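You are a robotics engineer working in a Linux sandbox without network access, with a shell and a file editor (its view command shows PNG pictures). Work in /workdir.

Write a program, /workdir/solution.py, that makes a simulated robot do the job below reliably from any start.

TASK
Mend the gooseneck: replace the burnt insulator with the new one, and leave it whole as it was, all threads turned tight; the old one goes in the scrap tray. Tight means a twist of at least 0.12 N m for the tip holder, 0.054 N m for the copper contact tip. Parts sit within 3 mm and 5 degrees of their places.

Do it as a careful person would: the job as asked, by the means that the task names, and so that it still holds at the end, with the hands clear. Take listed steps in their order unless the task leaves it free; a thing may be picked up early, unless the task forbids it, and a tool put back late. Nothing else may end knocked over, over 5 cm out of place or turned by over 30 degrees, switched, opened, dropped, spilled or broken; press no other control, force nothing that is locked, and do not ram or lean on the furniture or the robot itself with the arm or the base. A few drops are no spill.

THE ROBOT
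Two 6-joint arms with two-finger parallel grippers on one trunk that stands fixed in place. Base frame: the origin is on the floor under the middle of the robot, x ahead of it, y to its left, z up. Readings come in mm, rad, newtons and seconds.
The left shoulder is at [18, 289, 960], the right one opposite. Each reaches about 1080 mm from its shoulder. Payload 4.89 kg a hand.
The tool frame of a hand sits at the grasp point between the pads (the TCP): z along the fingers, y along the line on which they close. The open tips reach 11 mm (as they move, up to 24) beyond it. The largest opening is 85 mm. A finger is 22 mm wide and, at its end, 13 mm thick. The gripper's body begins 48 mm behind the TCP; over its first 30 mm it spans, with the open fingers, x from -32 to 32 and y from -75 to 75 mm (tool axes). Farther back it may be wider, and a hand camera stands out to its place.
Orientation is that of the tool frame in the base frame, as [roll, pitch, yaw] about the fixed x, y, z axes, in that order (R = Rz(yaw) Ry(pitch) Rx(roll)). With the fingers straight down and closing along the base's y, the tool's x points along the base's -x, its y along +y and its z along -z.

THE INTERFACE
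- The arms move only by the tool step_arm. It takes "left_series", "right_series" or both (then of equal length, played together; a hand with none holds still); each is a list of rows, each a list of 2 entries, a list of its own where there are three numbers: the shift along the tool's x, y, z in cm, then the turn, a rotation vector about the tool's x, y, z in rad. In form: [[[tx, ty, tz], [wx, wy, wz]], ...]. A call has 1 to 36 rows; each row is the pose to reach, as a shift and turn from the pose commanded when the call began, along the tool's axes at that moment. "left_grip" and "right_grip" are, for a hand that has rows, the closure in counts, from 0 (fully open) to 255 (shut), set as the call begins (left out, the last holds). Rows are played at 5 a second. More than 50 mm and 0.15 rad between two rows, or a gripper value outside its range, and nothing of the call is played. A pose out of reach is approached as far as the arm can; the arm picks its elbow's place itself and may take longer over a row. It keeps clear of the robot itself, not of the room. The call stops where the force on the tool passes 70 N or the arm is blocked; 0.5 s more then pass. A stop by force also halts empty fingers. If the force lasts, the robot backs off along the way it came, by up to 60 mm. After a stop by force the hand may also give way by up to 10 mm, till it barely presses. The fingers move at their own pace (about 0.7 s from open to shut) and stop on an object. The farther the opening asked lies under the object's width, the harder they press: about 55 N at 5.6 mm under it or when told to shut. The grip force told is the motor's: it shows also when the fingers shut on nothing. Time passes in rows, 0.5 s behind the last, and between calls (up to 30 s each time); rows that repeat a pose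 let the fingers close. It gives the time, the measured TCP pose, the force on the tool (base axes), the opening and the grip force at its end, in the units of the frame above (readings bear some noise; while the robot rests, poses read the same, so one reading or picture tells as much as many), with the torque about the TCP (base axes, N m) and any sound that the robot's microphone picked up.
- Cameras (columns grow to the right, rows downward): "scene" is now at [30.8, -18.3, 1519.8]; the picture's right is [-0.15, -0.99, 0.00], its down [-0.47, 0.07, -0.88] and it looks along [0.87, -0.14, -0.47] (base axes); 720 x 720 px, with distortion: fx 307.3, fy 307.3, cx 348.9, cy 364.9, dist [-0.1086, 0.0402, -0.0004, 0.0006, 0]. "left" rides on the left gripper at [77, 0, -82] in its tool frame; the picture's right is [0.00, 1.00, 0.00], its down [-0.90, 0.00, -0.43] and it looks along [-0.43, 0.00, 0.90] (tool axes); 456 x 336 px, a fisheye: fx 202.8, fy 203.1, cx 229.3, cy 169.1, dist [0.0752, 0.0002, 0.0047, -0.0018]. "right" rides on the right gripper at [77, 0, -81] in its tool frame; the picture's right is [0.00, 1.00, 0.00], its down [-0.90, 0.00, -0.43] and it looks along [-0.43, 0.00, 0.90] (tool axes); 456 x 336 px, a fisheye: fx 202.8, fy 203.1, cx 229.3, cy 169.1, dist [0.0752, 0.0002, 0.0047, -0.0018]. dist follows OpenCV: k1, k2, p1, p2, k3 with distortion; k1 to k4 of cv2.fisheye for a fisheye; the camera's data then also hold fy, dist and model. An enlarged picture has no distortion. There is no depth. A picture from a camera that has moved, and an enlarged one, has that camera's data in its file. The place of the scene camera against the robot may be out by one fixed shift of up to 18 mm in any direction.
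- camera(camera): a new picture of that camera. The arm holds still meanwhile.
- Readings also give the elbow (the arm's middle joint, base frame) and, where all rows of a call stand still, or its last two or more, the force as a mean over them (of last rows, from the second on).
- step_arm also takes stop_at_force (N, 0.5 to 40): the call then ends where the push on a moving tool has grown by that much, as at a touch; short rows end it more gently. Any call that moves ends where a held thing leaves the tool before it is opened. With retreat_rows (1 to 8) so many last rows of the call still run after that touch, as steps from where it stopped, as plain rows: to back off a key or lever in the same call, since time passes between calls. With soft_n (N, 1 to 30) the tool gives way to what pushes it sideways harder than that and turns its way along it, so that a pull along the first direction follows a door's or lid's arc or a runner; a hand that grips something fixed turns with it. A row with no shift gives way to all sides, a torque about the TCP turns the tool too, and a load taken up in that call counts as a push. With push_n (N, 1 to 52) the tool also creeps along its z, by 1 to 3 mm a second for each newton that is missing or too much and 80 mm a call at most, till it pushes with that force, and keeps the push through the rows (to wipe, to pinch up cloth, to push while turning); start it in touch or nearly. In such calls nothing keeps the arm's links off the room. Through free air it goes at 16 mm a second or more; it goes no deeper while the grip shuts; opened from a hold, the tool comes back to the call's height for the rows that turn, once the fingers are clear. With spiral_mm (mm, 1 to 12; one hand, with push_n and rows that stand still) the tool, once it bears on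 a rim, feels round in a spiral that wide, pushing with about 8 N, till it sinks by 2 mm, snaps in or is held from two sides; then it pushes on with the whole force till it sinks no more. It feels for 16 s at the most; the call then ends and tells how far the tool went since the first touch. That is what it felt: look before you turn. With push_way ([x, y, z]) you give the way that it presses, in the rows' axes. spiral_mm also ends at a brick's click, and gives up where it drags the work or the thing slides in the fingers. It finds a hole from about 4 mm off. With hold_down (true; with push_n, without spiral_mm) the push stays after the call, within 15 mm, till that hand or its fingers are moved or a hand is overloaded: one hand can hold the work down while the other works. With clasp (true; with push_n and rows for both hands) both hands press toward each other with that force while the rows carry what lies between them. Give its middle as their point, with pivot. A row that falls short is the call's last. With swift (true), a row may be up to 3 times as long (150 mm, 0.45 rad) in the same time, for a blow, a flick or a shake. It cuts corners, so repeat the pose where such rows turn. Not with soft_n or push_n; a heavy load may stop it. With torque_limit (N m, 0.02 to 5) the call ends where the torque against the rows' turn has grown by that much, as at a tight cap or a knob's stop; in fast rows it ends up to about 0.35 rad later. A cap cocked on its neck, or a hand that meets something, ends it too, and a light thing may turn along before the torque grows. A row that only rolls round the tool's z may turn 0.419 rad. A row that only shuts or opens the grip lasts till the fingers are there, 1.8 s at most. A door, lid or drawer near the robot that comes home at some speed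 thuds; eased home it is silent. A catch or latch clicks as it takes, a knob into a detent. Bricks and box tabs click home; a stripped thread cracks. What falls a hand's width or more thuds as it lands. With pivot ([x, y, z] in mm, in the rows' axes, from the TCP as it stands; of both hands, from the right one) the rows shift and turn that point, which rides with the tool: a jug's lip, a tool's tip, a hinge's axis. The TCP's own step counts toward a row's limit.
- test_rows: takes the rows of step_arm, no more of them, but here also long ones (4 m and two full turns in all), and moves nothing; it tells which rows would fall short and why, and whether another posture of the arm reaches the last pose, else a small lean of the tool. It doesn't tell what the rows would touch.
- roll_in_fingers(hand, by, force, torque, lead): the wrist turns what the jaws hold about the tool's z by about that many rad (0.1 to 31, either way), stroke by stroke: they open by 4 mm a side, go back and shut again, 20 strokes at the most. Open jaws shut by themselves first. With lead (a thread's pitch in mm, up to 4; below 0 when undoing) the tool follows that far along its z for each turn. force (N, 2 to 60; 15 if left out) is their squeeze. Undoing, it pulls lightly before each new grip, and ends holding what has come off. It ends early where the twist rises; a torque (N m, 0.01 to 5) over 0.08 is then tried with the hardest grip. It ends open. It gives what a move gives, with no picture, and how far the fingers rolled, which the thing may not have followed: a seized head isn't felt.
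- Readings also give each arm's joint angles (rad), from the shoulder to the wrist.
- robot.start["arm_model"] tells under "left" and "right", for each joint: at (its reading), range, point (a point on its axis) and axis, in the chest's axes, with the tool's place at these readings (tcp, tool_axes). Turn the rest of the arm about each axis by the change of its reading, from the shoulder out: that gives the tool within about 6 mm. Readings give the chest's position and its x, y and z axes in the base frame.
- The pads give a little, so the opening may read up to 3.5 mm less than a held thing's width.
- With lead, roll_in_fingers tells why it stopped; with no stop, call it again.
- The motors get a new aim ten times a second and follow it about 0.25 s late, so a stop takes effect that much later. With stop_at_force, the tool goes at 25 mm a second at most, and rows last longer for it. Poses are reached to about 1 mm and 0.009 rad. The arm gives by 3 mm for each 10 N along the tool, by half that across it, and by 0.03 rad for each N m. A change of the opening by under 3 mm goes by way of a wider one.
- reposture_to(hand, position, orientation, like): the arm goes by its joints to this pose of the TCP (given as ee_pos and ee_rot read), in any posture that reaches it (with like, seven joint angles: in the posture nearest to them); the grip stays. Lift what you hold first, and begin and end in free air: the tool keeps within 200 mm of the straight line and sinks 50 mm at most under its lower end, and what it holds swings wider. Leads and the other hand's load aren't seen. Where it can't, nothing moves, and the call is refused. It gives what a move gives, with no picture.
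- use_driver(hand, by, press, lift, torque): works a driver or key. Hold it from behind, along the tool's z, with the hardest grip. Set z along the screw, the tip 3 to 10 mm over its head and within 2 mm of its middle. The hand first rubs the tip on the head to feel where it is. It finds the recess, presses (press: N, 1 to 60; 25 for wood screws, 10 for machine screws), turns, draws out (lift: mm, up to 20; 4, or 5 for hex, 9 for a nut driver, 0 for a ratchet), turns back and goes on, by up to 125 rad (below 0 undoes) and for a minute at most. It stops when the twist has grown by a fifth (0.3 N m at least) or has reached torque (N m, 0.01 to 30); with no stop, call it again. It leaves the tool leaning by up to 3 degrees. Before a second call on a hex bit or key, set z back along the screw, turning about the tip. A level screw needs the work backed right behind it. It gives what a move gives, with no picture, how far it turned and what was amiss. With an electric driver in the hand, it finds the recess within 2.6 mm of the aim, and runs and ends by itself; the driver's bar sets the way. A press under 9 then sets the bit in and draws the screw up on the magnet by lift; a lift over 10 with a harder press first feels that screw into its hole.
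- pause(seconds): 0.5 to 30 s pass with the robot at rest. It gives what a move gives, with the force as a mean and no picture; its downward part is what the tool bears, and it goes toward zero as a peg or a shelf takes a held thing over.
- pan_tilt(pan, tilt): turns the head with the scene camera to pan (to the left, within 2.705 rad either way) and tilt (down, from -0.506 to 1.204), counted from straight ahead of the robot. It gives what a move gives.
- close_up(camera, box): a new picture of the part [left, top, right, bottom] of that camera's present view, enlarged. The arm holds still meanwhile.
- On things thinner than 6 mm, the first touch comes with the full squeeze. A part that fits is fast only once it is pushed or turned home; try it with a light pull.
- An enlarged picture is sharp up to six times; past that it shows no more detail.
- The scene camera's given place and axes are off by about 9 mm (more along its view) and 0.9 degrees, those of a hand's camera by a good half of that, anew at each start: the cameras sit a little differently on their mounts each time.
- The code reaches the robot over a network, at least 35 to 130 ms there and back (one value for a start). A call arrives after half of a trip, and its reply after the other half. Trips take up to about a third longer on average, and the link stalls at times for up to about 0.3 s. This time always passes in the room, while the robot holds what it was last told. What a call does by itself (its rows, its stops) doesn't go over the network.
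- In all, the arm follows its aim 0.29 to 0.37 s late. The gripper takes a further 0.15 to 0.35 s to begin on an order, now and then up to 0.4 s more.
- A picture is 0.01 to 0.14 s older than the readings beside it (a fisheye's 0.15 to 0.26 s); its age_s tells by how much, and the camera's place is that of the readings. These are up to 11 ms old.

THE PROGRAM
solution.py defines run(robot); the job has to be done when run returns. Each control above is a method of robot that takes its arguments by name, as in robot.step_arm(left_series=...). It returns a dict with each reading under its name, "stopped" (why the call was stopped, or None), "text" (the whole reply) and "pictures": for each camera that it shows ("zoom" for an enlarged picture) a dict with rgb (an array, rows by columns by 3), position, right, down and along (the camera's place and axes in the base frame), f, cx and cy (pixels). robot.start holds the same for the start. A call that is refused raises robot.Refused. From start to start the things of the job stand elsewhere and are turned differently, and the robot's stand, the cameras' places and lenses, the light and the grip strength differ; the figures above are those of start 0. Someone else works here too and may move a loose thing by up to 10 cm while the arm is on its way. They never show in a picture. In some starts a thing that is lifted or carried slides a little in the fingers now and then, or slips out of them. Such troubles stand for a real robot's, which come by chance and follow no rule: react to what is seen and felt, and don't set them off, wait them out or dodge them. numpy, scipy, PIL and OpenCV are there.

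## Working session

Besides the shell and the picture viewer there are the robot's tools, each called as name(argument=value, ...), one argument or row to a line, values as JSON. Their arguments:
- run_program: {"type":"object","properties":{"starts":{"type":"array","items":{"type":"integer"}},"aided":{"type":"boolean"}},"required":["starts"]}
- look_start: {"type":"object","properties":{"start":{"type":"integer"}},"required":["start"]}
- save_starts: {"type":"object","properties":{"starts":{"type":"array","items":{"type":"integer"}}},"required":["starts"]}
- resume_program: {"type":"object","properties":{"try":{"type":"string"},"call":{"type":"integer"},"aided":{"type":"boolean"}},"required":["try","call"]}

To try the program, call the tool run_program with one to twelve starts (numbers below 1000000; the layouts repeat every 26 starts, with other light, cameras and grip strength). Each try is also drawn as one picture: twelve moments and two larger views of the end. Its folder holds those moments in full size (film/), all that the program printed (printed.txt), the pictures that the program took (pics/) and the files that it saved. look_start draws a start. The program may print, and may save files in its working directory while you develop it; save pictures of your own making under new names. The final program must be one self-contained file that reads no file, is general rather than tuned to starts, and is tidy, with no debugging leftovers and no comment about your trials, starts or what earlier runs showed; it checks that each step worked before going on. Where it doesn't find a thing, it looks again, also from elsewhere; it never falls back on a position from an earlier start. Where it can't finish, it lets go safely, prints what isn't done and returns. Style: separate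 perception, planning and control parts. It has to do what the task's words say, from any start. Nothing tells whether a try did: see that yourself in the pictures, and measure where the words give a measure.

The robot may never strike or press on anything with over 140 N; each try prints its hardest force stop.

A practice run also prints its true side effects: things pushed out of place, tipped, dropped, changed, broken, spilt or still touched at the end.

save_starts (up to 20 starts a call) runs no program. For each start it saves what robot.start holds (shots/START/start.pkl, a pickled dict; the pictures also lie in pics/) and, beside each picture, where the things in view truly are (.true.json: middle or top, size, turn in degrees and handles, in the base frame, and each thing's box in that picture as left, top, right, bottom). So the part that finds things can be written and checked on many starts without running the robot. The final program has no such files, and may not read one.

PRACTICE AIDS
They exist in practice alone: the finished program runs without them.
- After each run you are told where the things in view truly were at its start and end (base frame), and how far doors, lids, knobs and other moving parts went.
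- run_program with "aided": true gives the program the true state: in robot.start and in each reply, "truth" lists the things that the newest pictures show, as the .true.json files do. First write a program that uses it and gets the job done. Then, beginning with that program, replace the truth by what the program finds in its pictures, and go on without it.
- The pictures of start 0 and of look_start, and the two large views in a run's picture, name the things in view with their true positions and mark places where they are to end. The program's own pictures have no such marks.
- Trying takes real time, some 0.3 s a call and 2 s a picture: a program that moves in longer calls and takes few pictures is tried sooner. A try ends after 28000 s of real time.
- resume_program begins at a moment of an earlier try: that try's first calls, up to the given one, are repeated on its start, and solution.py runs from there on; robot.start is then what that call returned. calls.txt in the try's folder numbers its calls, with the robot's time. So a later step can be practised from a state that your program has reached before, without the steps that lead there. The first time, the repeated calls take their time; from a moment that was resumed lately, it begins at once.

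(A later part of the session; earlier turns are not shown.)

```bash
        self.inward = -math.copysign(1, shoulder[1])

    def ahead(self, point):
        """The heading of the arm when its wrist is over that point."""
        way = point - self.shoulder
        side_step = self.SIDE_STEP / max(apart(point, self.shoulder), self.SIDE_STEP)
        return math.atan2(way[1], way[0]) - self.inward * math.asin(side_step)

    def roll_left(self, stance, way):
        """How far the upright hand can still turn to the left (way 1) or to the right (way -1)."""
        return WRIST_ROLL - way * (stance.yaw - self.ahead(stance.position))

    def wrist_joints(self, stance):
        """The middles of the three wrist joints, or None if the stance is out of reach."""
        tool = stance.pose
        last = tool.origin - self.TO_WRIST * tool.axis
        heading = self.ahead(last)
        across = np.array([-math.sin(heading), math.cos(heading), 0])
        link = unit(np.cross(tool.axis, across))
        middle = last - self.WRIST_LINK * link
        roll = stance.yaw - heading
        roll += wrapped(math.atan2(-link @ tool.axes[:, 1], -link @ tool.axes[:, 0]) - roll)
        planar = middle - self.inward * self.SIDE_STEP * across
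        if np.linalg.norm(planar - self.shoulder) < self.STRETCH and abs(roll) < WRIST_ROLL + 0.08:
            return np.array([last, middle, planar])
        return None

    def clearance(self, stance, opening, cloud, load=None):
        """How far hand, wrist and load stay from the obstacles and the bench; negative out of reach."""
        joints, tool, bench = self.wrist_joints(stance), stance.pose, self.room.neck.origin[2]
        if joints is None:
            return -99.0
        boxes = np.concatenate([finger_boxes(opening), BODY_BOXES])
        padding = np.array([2.5, 3] + [6] * (len(boxes) - 2))
        local = tool.to_local(cloud)
        local[:, 1] = abs(local[:, 1])
        local = local[(abs(local + 80 * UP) < (140, 115, 160)).all(1), None]
        outside = np.maximum(0, np.maximum(boxes[:, 0] - local, local - boxes[:, 1]))
        lowest = tool.origin[2] + (boxes * tool.axes[2]).min(1).sum(1)
        gaps = [(np.linalg.norm(outside, axis=2) - padding).min(initial=30), (lowest[1:] - padding[1:]).min() - bench,
                np.linalg.norm(cloud[::3, None] - joints, axis=2).min() - self.WRIST_RADIUS,
                joints[:, 2].min() - self.WRIST_RADIUS - bench]
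        if load:
            shape, (x, y, z) = load.part.shape, (tool @ load.hold).to_local(cloud).T
            beside, beyond = np.hypot(x, y) - shape.radius, abs(z - shape.length / 2) - shape.length / 2
            gaps.append(np.hypot(np.maximum(0, beside), np.maximum(0, beyond)).min() - 0.5)
        return min(gaps)

    def passable(self, start, end, opening, cloud, margin):
        """Whether a short straight move of the hand keeps that margin."""
        shares = (0, 1, 0.5, 0.25, 0.75)
        return all(self.clearance(start.toward(end, share), opening, cloud) >= margin for share in shares)

    def yaws(self, point):
        """The yaws that the wrist allows over a point, the easiest first."""
        return self.ahead(point) + np.array(sorted(span(WRIST_ROLL, math.pi / 12), key=abs))

    def route(self, start, goal, opening, load):
        """The stops of a low, short way that keeps clear of everything known."""
        cloud, bench = self.room.obstacles(load and load.part), self.room.neck.origin[2]
        ends = [(end, self.clearance(end, opening, cloud, load)) for end in (start, goal)]

        def slack(stops, worst):
            least = 0.0
            for here, there in itertools.pairwise(stops):
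                distance, angle = here.gap(there)
                for share in np.linspace(1, 0, int((distance + 100 * angle) / 12) + 1, endpoint=False):
                    stance = here.toward(there, share)
                    wanted = min(20, *(max(gap, 0) + 0.15 * stance.gap(end)[0] - 1 for end, gap in ends))
                    gap = self.clearance(stance, opening, cloud, load)
                    least = min(least, gap - wanted if gap > min(0, ends[0][1] - 0.1) else -math.inf)
                    if least <= worst:
                        return least
            return least

        best, best_slack = None, -math.inf
        for back, detour, height in itertools.product((0, 90), (0, 90, 180), bench + np.arange(0, 400, 20)):
            first, last = (end.shifted(-back * end.pose.axis) for end in (start, goal))
            high = [first.no_lower_than(height), last.no_lower_than(height)]
            middle = high[0].toward(high[1], 0.5)
            middle = middle.shifted(detour * unit((self.shoulder - middle.position) * (1, 1, 0)))
            stops = [start, first, high[0], *([middle] if detour else []), high[1], last, goal]
            found = slack(stops, best_slack)
            if found > best_slack:
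                best, best_slack = stops, found
            if found == 0:
                break
        if best is None:
            raise Trouble("there is no clear way for the arm")
        return [there for here, there in itertools.pairwise(best) if max(here.gap(there)) > 1e-3]

    def lookout(self, point, distance, side=0.0, lean=0.0, size=20.0, opening=WIDE_OPEN):
        """A stance that aims the hand at a thing of that size with nothing in the camera's way, or None."""
        cloud = self.room.obstacles()
        screens, yaw = cloud[np.linalg.norm(cloud - point, axis=1) > size], self.ahead(point) + side
        attitudes = sorted(itertools.product(self.yaws(point), LEANS[abs(LEANS) < 0.7]),
                           key=lambda attitude: abs(attitude[0] - yaw) + 3 * abs(attitude[1] - lean))
        for attitude in attitudes:
            stance = Stance.carrying(UP * distance, point, *attitude)
            if self.clearance(stance, opening, cloud) > 10:
                sight = unit(stance.pose.to_world(CAMERA) - point)
                depth = np.maximum(0, (screens - point) @ sight)
                if np.linalg.norm(screens - point - depth[:, None] * sight, axis=1).min() > 9:
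                    return stance
        return None

    def _grips(self, part, pose):
        """Every (strain, stance, load) from which the part could be turned upright, or on the way to it."""
        middle = pose.to_world(part.shape.middle)
        ground = max(self.room.grounded(middle)[2], pose.to_world(part.shape.skin)[:, 2].min() - 4)
        flipped = pose @ Pose(2 * part.shape.middle, turn((math.pi, 0, 0)))
        yaws = self.yaws(middle)
        if abs(pose.axis[2]) < 0.995:
            yaws = math.atan2(pose.axis[1], pose.axis[0]) + math.pi * np.arange(-2, 3)
        for way_up, yaw, lean in itertools.product([pose, flipped] if part.two_way else [pose], yaws, LEANS):
            stance, load = gripping(part, way_up, yaw, lean, ground)
            upside_down = way_up.axis[2] < -0.75
            if LEANS[0] <= load.resting_lean <= LEANS[-1] + 0.05 and upside_down == (abs(load.standing_lean) > 1.9):
                strain = sum((angle / (0.6 if angle > 0 else 1.0)) ** 2 for angle in (lean, load.resting_lean))
                strain += 8 * abs(lean - part.lean) * load.square + 20 * upside_down
                yield strain + 0.1 * abs(yaw - self.ahead(middle)), stance, load

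    def grasp(self, part, pose):
        """How to take a part that rests in that pose, or None."""
        cloud, grips = self.room.obstacles(part), sorted(self._grips(part, pose), key=lambda grip: grip[0])
        for margin, play, straight_down in ((3, 18, True), (0, 12, True), (0, 12, False), (-2, 7, False)):
            for _, stance, load in grips:
                way = UP if straight_down else -stance.pose.axis
                hover = stance.shifted(way / way[2] * lift_over(part))
                if self.passable(stance, hover, part.width + play, cloud, margin):
                    return Grasp(hover, stance, part.width + play, load)
        return None

    def neck_grasp(self, part, pose):
        """How to take a part that sits on the neck, with the wrist ready to undo a thread."""
        yaw = self.ahead(pose.origin)
        if part.tight:
            yaw += (self.room.neck.yaw + part.flats - yaw + WRIST_ROLL) % FLAT - WRIST_ROLL
        stance, load = gripping(part, pose, yaw, part.lean, -math.inf)
        return Grasp(self.over_neck(load, yaw), stance, part.width + 12, load)

    def over_neck(self, load, yaw):
        """The stance at which both the load and, had they let go of it, the fingers are clear of the neck."""
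        part = load.part
        rise = max(part.mouth - part.seat + 10, part.shape.length - part.grip + 5)
        return load.standing(self.room.seat(part, rise).origin, yaw)

    def fitting_yaw(self, load):
        """The yaw at which the load, as it is held, can be fitted to the neck, or None."""
        part, neck = load.part, self.room.neck.origin
        if not load.square or part.tight and (abs(load.standing_lean) > 0.04 or abs(load.hold.origin[0]) > 2):
            return None
        cloud = self.room.obstacles(part)
        cloud = cloud[apart(cloud, neck) > 15]
        for yaw in [self.ahead(neck) + WRIST_ROLL - 0.1] if part.tight else self.yaws(neck):
            seated = load.standing(self.room.seat(part).origin, yaw)
            if self.passable(seated, self.over_neck(load, yaw), part.width + 12, cloud, 0):
                return yaw
        return None

    def setting_yaw(self, load, spot, margin=3.0):
        """The yaw at which the load can be put down on that spot, or None."""
        cloud, part = self.room.obstacles(load.part), load.part
        for yaw in self.yaws(spot):
            stance = load.resting(spot, yaw)
            if self.passable(stance, stance.shifted(UP * lift_over(part)), part.width + 14, cloud, margin):
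                return yaw
        return None

    def takes_easily(self, part, spot):
        """Whether a part that stood on that spot could be taken just as it is best held."""
        cloud = self.room.obstacles(part)
        stances = (gripping(part, Pose(spot), yaw, part.lean, spot[2])[0] for yaw in self.yaws(spot)[:13])
        return any(self.passable(stance, stance.shifted(UP * (lift_over(part) + 20)), part.width + 18, cloud, 12)
                   for stance in stances)

    def parking(self, load, taker):
        """A spot and a yaw to put the load down at, from where the planner `taker` can take it."""
        for spot in self.room.free_spots(load.part):
            if taker.takes_easily(load.part, spot):
                yaw = self.setting_yaw(load, spot)
                if yaw is not None:
                    return spot, yaw
        raise Trouble("there is no free spot on the bench")


EOF
cat > src/5_control.py <<'EOF'
# ----------------------------------------------------------------------------
# Control
# ----------------------------------------------------------------------------

class Link:
    """The robot and its latest readings."""

    def __init__(self, robot):
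        self.robot, self.readings = robot, dict(robot.start)
        self.at_rest = True

    def call(self, name, **arguments):
        try:
            reply = getattr(self.robot, name)(**arguments)
        except self.robot.Refused as refusal:
            raise Trouble(f"the robot refused: {refusal}") from refusal
        self.readings.update(reply)
        self.at_rest = name != "step_arm"
        return reply


class Arm:
    """One arm with its gripper and its camera."""

    STILL = (np.zeros(3), np.zeros(3))

    def __init__(self, link, side, room):
        self.link, self.side, self.load = link, side, None
        start = link.robot.start
        shoulder = start["chest position"] + np.dot(start["arm_model"][side]["point"][0], start["chest axes"])
        self.planner, self.eye = Planner(room, shoulder), Eye(start["pictures"][side], self.tool)
        self.rest = Stance(shoulder + (400, 0, 210), 0.0)
        self._resync()

    def read(self, name):
        return self.link.readings[f"{self.side}_{name}"]

    @property
    def tool(self):
        return Pose(self.read("ee_pos"), Rotation.from_euler("xyz", self.read("ee_rot")).as_matrix())

    @property
    def opening(self):
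        return self.read("opening")

    @property
    def holding(self):
        return self.opening > 3 and self.read("gripper_force") > 5

    @property
    def carried(self):
        """The pose of the load."""
        return self.tool @ self.load.hold

    def _resync(self):
        """Take the measured pose as the commanded one, as the robot does after a stop."""
        self.commanded, joints = self.tool, self.read("joint angles")
        x, y, z = self.commanded.axes.T
        roughly = self.planner.inward * (joints[0] - joints[6])
        yaw = roughly + wrapped(math.atan2(-y[0], y[1]) - roughly)
        self.aim = Stance(self.commanded.origin, yaw, math.atan2(-x[2], -z[2]))

    def _play(self, rows, end, expected_stop=None, **options):
        """Play rows that lead to the stance `end`; True if they ended early in the expected way."""
        series = [[(np.asarray(shift) / 10).tolist(), np.asarray(twist).tolist()] for shift, twist in rows]
        stop = self.link.call("step_arm", **{f"{self.side}_series": series}, **options)["stopped"]
        self.aim, self.commanded = end, end.pose
        if stop or "soft_n" in options or "push_n" in options:
            self._resync()
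        if self.load and not self.holding:
            raise Trouble("it slipped out of the fingers")
        if stop and (expected_stop is None or expected_stop not in stop):
            raise Trouble(stop)
        return bool(stop)

    def _follow(self, stances, **options):
        steps = [self.commanded.inverse() @ stance.pose for stance in stances]
        rows = [(step.origin, Rotation.from_matrix(step.axes).as_rotvec()) for step in steps]
        return self._play(rows, stances[-1], "as much as was asked", **options)

    def move(self, goal, pace=40.0, **options):
        """Go straight to a stance at `pace` mm a row, slowing at the end; True if a touch ended the move."""
        distance, angle = self.aim.gap(goal)
        longest = 1 / max(1, distance / pace, angle / 0.13)
        shares, step = [1.0], min(longest, 3 / max(3, distance))
        while shares[0] - step > 1e-6:
            shares.insert(0, shares[0] - step)
            step = min(longest, 2.2 * step)
        stances = [self.aim.toward(goal, share) for share in shares]
        return any(self._follow(stances[k:k + 22], **options) for k in range(0, len(stances), 22))

    def travel(self, goal, opening=None):
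        """Go to a stance round everything that is known, the empty fingers at that opening."""
        if opening is not None and not self.load and abs(opening - self.opening) > 3:
            self.set_fingers(opening)
        for stop in self.planner.route(self.aim, goal, self.opening, self.load):
            self.move(stop, 20 if self.load else 40)

    def settle(self, goal):
        """Take out the last error of position."""
        for gain in (1, 0.7, 0.7, 0.7):
            error = self.tool.origin - goal.position
            if abs(error).max() < 0.6:
                return
            self._follow([self.aim.shifted(-gain * error)])

    def descend(self, goal):
        """Move down into a narrow place, making sure that nothing is met."""
        if self.move(goal, 6, stop_at_force=5):
            raise Trouble("the hand met something on its way down")
        self.settle(goal)

    def touch_down(self, stance, doubt=4.0):
        """Lower the hand until it feels the ground that is expected at that stance; False if it does not."""
        return (self.move(stance.shifted(UP * doubt), 6, stop_at_force=3)
                or self.move(stance.shifted(-UP * doubt), 1.2, stop_at_force=2.5))

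    def press(self, force):
        """Push straight down with that force, feeling round for the way in."""
        way = (self.commanded.axes.T @ -UP).tolist()
        self._play([self.STILL] * 3, self.aim, "", push_n=force, spiral_mm=3, push_way=way)

    def roll(self, angle, rise=0.0, rate=0.41, **options):
        """Turn the upright hand to the left by that angle as it rises; True if a twist ended the move."""
        shares = np.linspace(0, 1, math.ceil(abs(angle) / rate) + 1)[1:]
        end = Stance(self.aim.position + UP * rise, self.aim.yaw + angle, self.aim.lean)
        return self._play([(-UP * rise * share, -UP * angle * share) for share in shares], end,
                          "the torque grew", **options)

    def twist(self):
        """The mean twist with which the hand turns to the right."""
        return np.mean([self.link.call("pause", seconds=0.5)[f"{self.side}_torque"][2] for _ in range(5)])

    def comes_free(self):
        """Pull lightly at the load; it is left raised a little if it follows."""
        start, height = self.aim, self.tool.origin[2]
        if not self.move(start.shifted(UP * 6), 1.5, stop_at_force=5) and self.tool.origin[2] > height + 4:
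            return True
        self.move(start)
        return False

    def set_fingers(self, opening):
        counts = int(np.clip(round((WIDE_OPEN - opening) * 3), 0, 255))
        self._follow([self.aim], **{f"{self.side}_grip": counts})

    def take_hold(self, load):
        part = load.part
        self.set_fingers(0 if part.tight else part.width - 7)
        if not self.holding or self.opening > 1.17 * part.width + 1.5:
            raise Trouble("the fingers did not close on it")
        self.load = load

    def release(self, play=12.0):
        part, self.load = self.load.part, None
        self.set_fingers(part.width + play)

    def look(self, points=None):
        """A wide picture, or one enlarged round these points."""
        if not self.link.at_rest:
            self.link.call("pause", seconds=0.5)
        if points is None:
            picture = self.link.call("camera", camera=self.side)["pictures"][self.side]
        else:
            box = self.eye.box_round(points, self.tool)
            picture = self.link.call("close_up", camera=self.side, box=box)["pictures"]["zoom"]
        return View(picture, self.eye, self.tool, self.opening)

    def check_hold(self):
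        """See whether the load has slid in the fingers, and allow for it."""
        part, skin = self.load.part, self.carried.to_world(self.load.part.shape.skin)
        view = self.look(np.concatenate([skin, skin - UP * min(part.shape.length / 2, 30)]))
        self.load = replace(self.load, hold=find_in_hand(view, part, self.load.hold))


def surroundings(point, half):
    return point + lattice((-half, half), (-half, half), [0])


class Scout:
    """Moves the cameras about to keep the knowledge of the room true."""

    SURVEY_PLACES = ((600, -330, 1150), (620, -130, 1130), (560, 40, 1180), (560, -520, 1180), (450, -250, 1280))
    SIDES_AND_LEANS = ((0, 0.6), (1.6, 0.35), (2.6, -0.35), (0, 0.15), (-1.5, 0.35), (-2.6, -0.2))

    def __init__(self, room, right, left):
        self.room, self.right, self.left = room, right, left

    def use(self, arm):
        """Make way for an arm by sending the other one to rest."""
        other = self.left if arm is self.right else self.right
        if other.aim.gap(other.rest)[0] > 20:
            other.travel(other.rest)
        return arm

    def survey(self):
        """Find the neck, calibrate both cameras on it, and map the bench."""
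        self.left.move(self.left.rest)
        wide = self._find_neck()
        self._chart(wide)
        views = self._views_of_neck(self.right, 165, self.SIDES_AND_LEANS, wide)
        self._calibrate(views, (10, 10, 15, 0.05))
        self._feel_neck_height()
        self._calibrate(views, (3, 3, 0.1, 0.02))
        views = self._views_of_neck(self.use(self.left), 230, ((0, 0.6), (1.2, 0.35), (-1.2, 0.35)), wide)
        self._calibrate(views, (1e-3, 1e-3, 1e-3, 1e-5))
        self._chart(wide)
        if len(self.room.fixtures) < 2:
            raise Trouble("the block or the scrap tray is not in sight")

    def _find_neck(self):
        wide = []
        for place in self.SURVEY_PLACES:
            self.right.move(Stance(np.array(place, float), 0.0, 0.1))
            wide.append(self.right.look())
            for spot in blue_spots(wide[-1], wide[:-1]):
                neck = find_neck(self.right.look(surroundings(spot, 170)), spot)
                if neck:
                    self.room.set_neck(neck)
                    return wide
        raise Trouble("the neck is not in sight")

    def _chart(self, wide):
        room = self.room
        room.map = BenchMap(wide, room.neck)
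        room.leaflet = room.map.leaflet()
        for shape, rough in ((BLOCK, room.map.block()), (TRAY, room.map.tray())):
            if rough:
                room.fixtures[shape] = rough

    def _views_of_neck(self, arm, distance, sides_and_leans, wide):
        """Enlarged views of the neck from several sides; a wide view from each is added to `wide`."""
        views, neck = [], self.room.neck
        for side, lean in sides_and_leans:
            stance = arm.planner.lookout(neck.origin + 100 * UP, distance, side, lean, size=250)
            if stance:
                arm.travel(stance, WIDE_OPEN)
                views.append(arm.look(neck.to_world(WHOLE_NECK.skin)))
                wide.append(arm.look())
        return views

    def _calibrate(self, views, neck_spread):
        neck = calibrate(views, self.room.neck, neck_spread) if views else None
        if neck is None:
            raise Trouble("the neck's outline does not fit the pictures")
        self.room.set_neck(neck)

    def _feel_neck_height(self):
        """Touch the nozzle's top with shut fingers, as pictures tell its height least well."""
        arm, top = self.right, self.room.seat(NOZZLE, NOZZLE.shape.length).origin
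        touching = Stance(top + FINGERTIP * UP, arm.planner.ahead(top))
        arm.travel(touching.shifted(UP * 8), 0)
        if arm.touch_down(touching, 6):
            self.room.set_neck(self.room.neck.shifted(UP * (arm.tool.origin - touching.position)[2]))
        arm.move(touching.shifted(UP * 8))

    def find_fixture(self, arm, shape):
        """Look where the block or the tray is now."""
        guess = self.room.fixtures[shape]
        for distance, doubt, side in ((120, 40, 0.0), (250, 120, 0.0), (250, 120, 1.6)):
            stance = arm.planner.lookout(guess.origin, distance, side, size=90)
            if stance:
                arm.travel(stance)
                view = arm.look(surroundings(guess.origin, shape.half.max() + doubt))
                pose = find_fixture([view], shape, guess, doubt)
                if pose:
                    self.room.fixtures[shape] = pose
                    return pose
        raise Lost("the block or the scrap tray is not where it was")

    def see(self, arm, part, doubt):
        """Look from where the hand is, at a part that should be near its known place."""
        guess = self.room.places[part]
        skin = guess.to_world(part.shape.skin)
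        view = arm.look(np.concatenate([skin + corner for corner in surroundings(0, doubt)]))
        pose, fit = find_near([view], part, guess, doubt)
        if fit < SEEN * (1 if pose.axis[2] > 0.99 else 0.75):
            raise Trouble("it is not where it was")
        self.room.places[part] = pose
        return pose

    def see_on_neck(self, part, from_here=False):
        """Whether the part is on the neck, seen from up to three sides; notes how high it sits."""
        arm, seat, views = self.right, self.room.seat(part), []
        room_above = part.mouth - part.seat + 3
        skin = seat.to_world(part.shape.skin)
        for side in ([None] if from_here else []) + [0.0, 1.2, -1.2]:
            if side is not None:
                top = seat.origin + UP * part.shape.length
                stance = arm.planner.lookout(top, 75, side, 0.42, size=100, opening=50)
                if stance is None:
                    continue
                arm.travel(stance, 50)
            views.append(arm.look(np.concatenate([skin, skin + UP * min(room_above, 35)])))
            rise, fit = find_on_axis(views, part, seat, room_above)
            if fit > SEEN + 0.05 and (abs(rise) < 2 or len(views) > 1):
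                self.room.places[part] = self.room.seat(part, rise if rise > 2 else 0.0)
                return True
        return False

    def search(self, part):
        """Look for a part, first where it was last known and then farther and from other sides."""
        room, arm = self.room, self.use(self.right)
        last = room.places.pop(part, None) or room.map.white_spot() or room.neck
        if apart(last.origin, room.neck.origin) < 50 and room.rise(part, last) > -10 and self.see_on_neck(part):
            return
        for spot, side in room.search_spots(last.origin):
            ground = room.open_ground(part, spot + lattice(span(104, 2), span(104, 2), [0]))
            stance = arm.planner.lookout(spot, 230, side, size=130) if len(ground) > 1000 else None
            if stance:
                arm.travel(stance, WIDE_OPEN)
                view = arm.look(surroundings(spot, 125))
                plain = ground[view.sees(ground) & room.map.plain[room.map.index(ground)]]
                wood = np.median(view.colours(plain if len(plain) else ground), 0)
                guesses = candidates([view], part, ground, (0, math.pi / 2, math.pi))
                pose, fit = best_fit([view], part, [pose for pose in guesses if has_tint(view, part, pose, wood)])
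                if fit > SEEN * 0.75 and self._confirm(part, pose.to_world(part.shape.middle)):
                    return
        raise Lost(f"the {part.name} is nowhere to be seen")

    def _confirm(self, part, middle):
        """Take a close look from two sides at something that may be the part."""
        arm, views, size = self.right, [], part.shape.length / 2 + 20
        for side in (-0.9, 0.9):
            stance = arm.planner.lookout(middle, 80 + size, side, 0.15, size=size, opening=60)
            if stance:
                arm.travel(stance, 60)
                views.append(arm.look(surroundings(middle, size + 10)))
        ground = self.room.open_ground(part, middle + lattice(span(18, 2), span(18, 2), [0]))
        if not views:
            return False
        ground = np.concatenate([ground, ground + UP * 7, ground + UP * 14])
        pose, fit = best_fit(views, part, candidates(views, part, ground, np.radians((0, 20, 70, 90, 110, 180))))
        if fit > SEEN:
            self.room.places[part] = pose
        return fit > SEEN


EOF
cat > src/6_job.py <<'EOF'
# ----------------------------------------------------------------------------
# The job
# ----------------------------------------------------------------------------

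class Job:
    """The steps of the repair.  Each starts from wherever its part is known to be."""

    ATTEMPTS = 7

    def __init__(self, robot):
        link, self.room = Link(robot), Room()
        self.right, self.left = Arm(link, "right", self.room), Arm(link, "left", self.room)
        self.scout = Scout(self.room, self.right, self.left)

    def run(self):
        steps = [("look over the bench", self.look_round, NEW)]
        steps += [(f"take off the {part.name}", self.strip, part) for part in (*OVER_INSULATOR[::-1], BURNT)]
        steps += [(f"fit the {part.name}", self.fit, part) for part in (NEW, *OVER_INSULATOR)]
        steps += [(f"scrap the {BURNT.name}", self.scrap, BURNT)]
        try:
            while steps:
                self.persist(*steps[0])
                steps.pop(0)
            print("Done: the neck is whole and tight, and the burnt insulator is in the scrap tray.")
        except Lost as reason:
            print(f"Stopped: {reason}. Not done: {'; '.join(title for title, _, _ in steps)}.")
        finally:
            self.withdraw()

    def persist(self, title, step, part):
        """Do a step; after trouble, free the hands, find the part and do it again."""
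        for attempt in range(self.ATTEMPTS):
            try:
                if attempt and step != self.look_round:
                    self.free_hands()
                    self.scout.search(part)
                return step(part)
            except Trouble as trouble:
                print(f"While trying to {title}: {trouble}.")
        raise Lost(f"could not {title}")

    def free_hands(self):
        """Leave any load in a safe place and lift the hands clear."""
        room = self.room
        for arm in (self.right, self.left):
            if arm.aim.gap(arm.rest)[0] < 20:
                continue
            if arm.load:
                part = arm.load.part
                room.places[part] = arm.carried
                if room.on_neck(part) or not arm.holding:
                    arm.release()
            elif arm.holding or arm.opening < 30:
                arm.set_fingers(arm.opening + 14)
            self.lift_clear(arm)
            if arm.load:
                self.park(arm)

    def lift_clear(self, arm):
        """Raise the hand out of whatever it is close to, as far as it reaches."""
        cloud = self.room.obstacles(arm.load and arm.load.part)
        lowest = arm.aim.no_lower_than(self.room.neck.origin[2] + HOVER + FINGERTIP)
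        lifts = [lowest.shifted(UP * rise) for rise in range(0, 120, 5)]
        arm.move(max(lifts, key=lambda lift: min(12, arm.planner.clearance(lift, arm.opening, cloud, arm.load))), 10)

    def withdraw(self):
        try:
            if self.room.neck:
                self.free_hands()
                for arm in (self.right, self.left):
                    arm.travel(arm.rest)
        except (Trouble, Lost) as reason:
            print(f"The hands could not be withdrawn: {reason}.")

    # The steps

    def look_round(self, part):
        self.scout.survey()
        self.scout.search(part)

    def strip(self, part):
        if not self.room.on_neck(part):
            return
        arm = self.scout.use(self.right)
        grasp = self.take_on_neck(part)
        if part.tight:
            self.unscrew(part)
        arm.move(arm.planner.over_neck(grasp.load, arm.aim.yaw), 5, soft_n=2.5)
        self.park(arm)

    def fit(self, part):
        room, arm = self.room, self.right
        if not room.on_neck(part):
            yaw = self.fetch(arm, part, arm.planner.fitting_yaw)
            self.bring_over(arm, room.seat(part, part.mouth - part.seat).origin, yaw)
        elif part.tight or room.rise(part, room.places[part]) > 0:
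            self.take_on_neck(part)
        if arm.load:
            self.push_home(arm, room.seat(part, THREAD if part.tight else 0).origin[2], part.mouth - part.seat)
            if part.tight:
                self.screw_home(part)
            seated, _ = gripping(part, room.seat(part), arm.aim.yaw, arm.aim.lean, -math.inf)
            room.places[part] = room.seat(part)
            arm.release()
            arm.move(arm.aim.no_lower_than(arm.planner.over_neck(_, seated.yaw).position[2]), 12)
        if not self.scout.see_on_neck(part, from_here=True) or room.rise(part, room.places[part]) > 0:
            raise Trouble("it is not seen on its seat")

    def scrap(self, part):
        if self.room.in_tray(part):
            return
        arm = self.tray_arm()
        self.fetch(arm, part, lambda load: self.tray_yaw(arm, load))
        self.scout.find_fixture(arm, TRAY)
        yaw = self.tray_yaw(arm, arm.load)
        if yaw is None:
            raise Trouble("the hand does not fit into the tray")
        self.set_down(arm, self.room.grounded(self.room.fixtures[TRAY].origin), yaw)
        if not self.room.in_tray(part):
            raise Trouble("it is not in the tray")

    # Taking and putting down

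    def tray_arm(self):
        """The arm that has the shorter way to the tray."""
        tray = self.room.fixtures[TRAY].origin
        return min((self.right, self.left), key=lambda arm: apart(tray, arm.planner.shoulder))

    def tray_yaw(self, arm, load):
        return arm.planner.setting_yaw(load, self.room.grounded(self.room.fixtures[TRAY].origin), 0)

    def take_on_neck(self, part):
        arm = self.scout.use(self.right)
        grasp = arm.planner.neck_grasp(part, self.room.places[part])
        arm.travel(grasp.hover, grasp.opening)
        arm.descend(grasp.stance)
        arm.take_hold(grasp.load)
        return grasp

    def fetch(self, arm, part, plan):
        """Get the part into the arm's hand, held so that `plan` has a yaw for it, and return that yaw.

        A part that lies, or stands awkwardly or too far off, is first stood on a free spot.
        """
        for _ in range(4):
            helper = self.left if arm is self.right else self.right
            picker = arm if arm.planner.grasp(part, self.room.places[part]) else helper
            self.pick_up(self.scout.use(picker), part)
            yaw = plan(arm.load) if picker is arm else None
            if yaw is not None:
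                return yaw
            self.park(picker)
        raise Trouble("no good hold on it is found")

    def pick_up(self, arm, part):
        """Take a resting part, looking at it from above and again just before the fingers close."""
        for looks in itertools.count():
            grasp = arm.planner.grasp(part, self.room.places[part])
            if grasp is None:
                raise Trouble("the fingers cannot get at it")
            distance, angle = arm.aim.gap(grasp.hover)
            arm.travel(grasp.hover, grasp.opening)
            if looks > 2 or looks and distance < 6 and angle < 0.3:
                break
            self.scout.see(arm, part, 10)
        arm.descend(grasp.stance)
        planned = self.room.places[part].to_world(part.shape.middle)
        error = self.scout.see(arm, part, 4).to_world(part.shape.middle) - planned
        arm.settle(grasp.stance.shifted(error * (1, 1, 0)))
        arm.take_hold(grasp.load)
        arm.move(grasp.hover.shifted(error), 8)

    def park(self, arm):
        """Stand the load on the bench, or in the block if it cannot stand alone."""
        load = arm.load
        if load.part is TIP and self.stand_in_block(arm):
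            return
        taker = self.tray_arm() if load.part is BURNT else self.right
        self.set_down(arm, *arm.planner.parking(load, taker.planner))

    def set_down(self, arm, spot, yaw):
        part = arm.load.part
        arm.travel(arm.load.resting(spot, yaw).shifted(UP * HOVER))
        arm.check_hold()
        stance = arm.load.resting(spot, yaw)
        arm.move(stance.no_lower_than(arm.aim.position[2]))
        if not arm.touch_down(stance):
            raise Trouble("the ground was not felt under it")
        self.leave(arm, part)

    def leave(self, arm, part):
        """Let go of a part that has been put down, and see that it stays."""
        pose = arm.carried
        lowest = pose.to_world(part.shape.skin)[:, 2].min() + (TIP.shape.hexagon[0] if part is TIP else 0)
        self.room.places[part] = pose.shifted(UP * (self.room.grounded(pose.origin)[2] - lowest))
        arm.release(14)
        arm.move(arm.aim.shifted(UP * lift_over(part)), 10)
        self.scout.see(arm, part, 6)

    def stand_in_block(self, arm):
        """Put the contact tip into a hole of the block; False if the hand can reach none."""
        block = self.scout.find_fixture(arm, BLOCK)
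        for hole in BLOCK_HOLES:
            mouth = block.to_world((*hole, BLOCK.height))
            yaw = arm.planner.setting_yaw(arm.load, mouth - 5 * UP, 0)
            if yaw is not None:
                self.bring_over(arm, mouth, yaw)
                self.push_home(arm, mouth[2] - 5, 5)
                self.leave(arm, TIP)
                return True
        return False

    # Fitting

    def bring_over(self, arm, mouth, yaw):
        """Bring the load's foot just over a mouth, checking the hold on the way."""
        aside = 45 * unit((arm.planner.shoulder - mouth) * (1, 1, 0)) + UP * max(
            12, self.room.neck.origin[2] + HOVER - mouth[2])
        arm.travel(arm.load.standing(mouth + aside, yaw))
        arm.check_hold()
        arm.travel(arm.load.standing(mouth + 10 * UP, yaw))
        arm.check_hold()
        arm.move(arm.load.standing(mouth + 10 * UP, yaw))
        arm.descend(arm.load.standing(mouth + 4 * UP, yaw))

    def push_home(self, arm, height, way_out):
        """Press the load down until its foot is at that height; if it jams, draw it out again."""
        for _ in range(4):
            arm.press(arm.load.part.push)
            if arm.carried.origin[2] < height + 2.2:
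                return
        arm.move(arm.aim.shifted(UP * (height + way_out + 10 - arm.carried.origin[2])), 5, soft_n=2.5)
        raise Trouble("it does not go home")

    def stroke(self, way, rise, **options):
        """Turn a threaded part as far as the wrist goes; gives its new rise and whether a twist stopped it."""
        arm, yaw = self.right, self.right.aim.yaw
        angle = way * arm.planner.roll_left(arm.aim, way)
        lead = 0.0 if "push_n" in options else max(angle * PITCH / math.tau, -rise)
        stopped = abs(angle) > 0.05 and arm.roll(angle, lead, **options)
        return max(0.0, rise + (arm.aim.yaw - yaw) * PITCH / math.tau), stopped

    def grip_anew(self, part, way, rise):
        """Let go of a threaded part, turn back by whole flats and take hold of it again."""
        arm = self.right
        self.room.places[part] = self.room.seat(part, rise)
        arm.release(10)
        arm.roll(-way * FLAT * (arm.planner.roll_left(arm.aim, -way) // FLAT))
        stance, load = gripping(part, self.room.places[part], arm.aim.yaw, 0.0, -math.inf)
        arm.settle(stance)
        arm.take_hold(load)

    def unscrew(self, part):
        rise = self.room.rise(part, self.room.places[part])
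        for _ in range(9):
            rise, _ = self.stroke(1, min(rise, THREAD))
            if rise > THREAD - 1.2 and self.right.comes_free():
                return
            self.grip_anew(part, 1, min(rise, THREAD))
        raise Trouble("it does not come off its thread")

    def screw_home(self, part):
        arm, turning = self.right, {"rate": 0.17, "torque_limit": 0.06 + part.tight / 2}
        rise = min(THREAD, self.room.rise(part, arm.carried))
        rise, snug = self.stroke(-1, rise, push_n=part.push, **turning)
        if rise > 2.5 and arm.comes_free():
            arm.move(arm.planner.over_neck(arm.load, arm.aim.yaw), 5)
            raise Trouble("its thread has not caught")
        for _ in range(9):
            if not snug or arm.planner.roll_left(arm.aim, -1) < 0.5:
                self.grip_anew(part, -1, rise)
            if snug and self.tighten(part):
                return
            rise, snug = self.stroke(-1, rise, **turning)
        raise Trouble("it does not turn tight")

    def tighten(self, part):
        """Turn on in small steps until the twist is ample or the flats begin to prise the fingers open."""
        arm, twists = self.right, []
        for _ in range(8):
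            arm.roll(-0.06, rate=0.03)
            twists.append(arm.twist())
            if twists[-1] > part.tight + 0.08 or arm.opening > 1.11 * part.width:
                break
        return max(twists) > 1.12 * part.tight


def run(robot):
    Job(robot).run()
EOF
python3 - <<'EOF'
p='/workdir/dev/src/1_geometry.py'; s=open(p).read()
s=s.replace("from scipy.spatial.transform import Rotation","from scipy.spatial import KDTree\nfrom scipy.spatial.transform import Rotation")
open(p,'w').write(s)
p='/workdir/dev/src/2_things.py'; s=open(p).read()
s=s.replace("WIDE_OPEN = 85.0\n","WIDE_OPEN = 85.0\nCAMERA = (77, 0, -82)\n")
open(p,'w').write(s)
EOF
python3 --version; wc -l src/*
```

```text
Python 3.13.15
  257 src/1_geometry.py
  103 src/2_things.py
  391 src/3_perception.py
  337 src/4_planning.py
  337 src/5_control.py
  289 src/6_job.py
 1714 total
```

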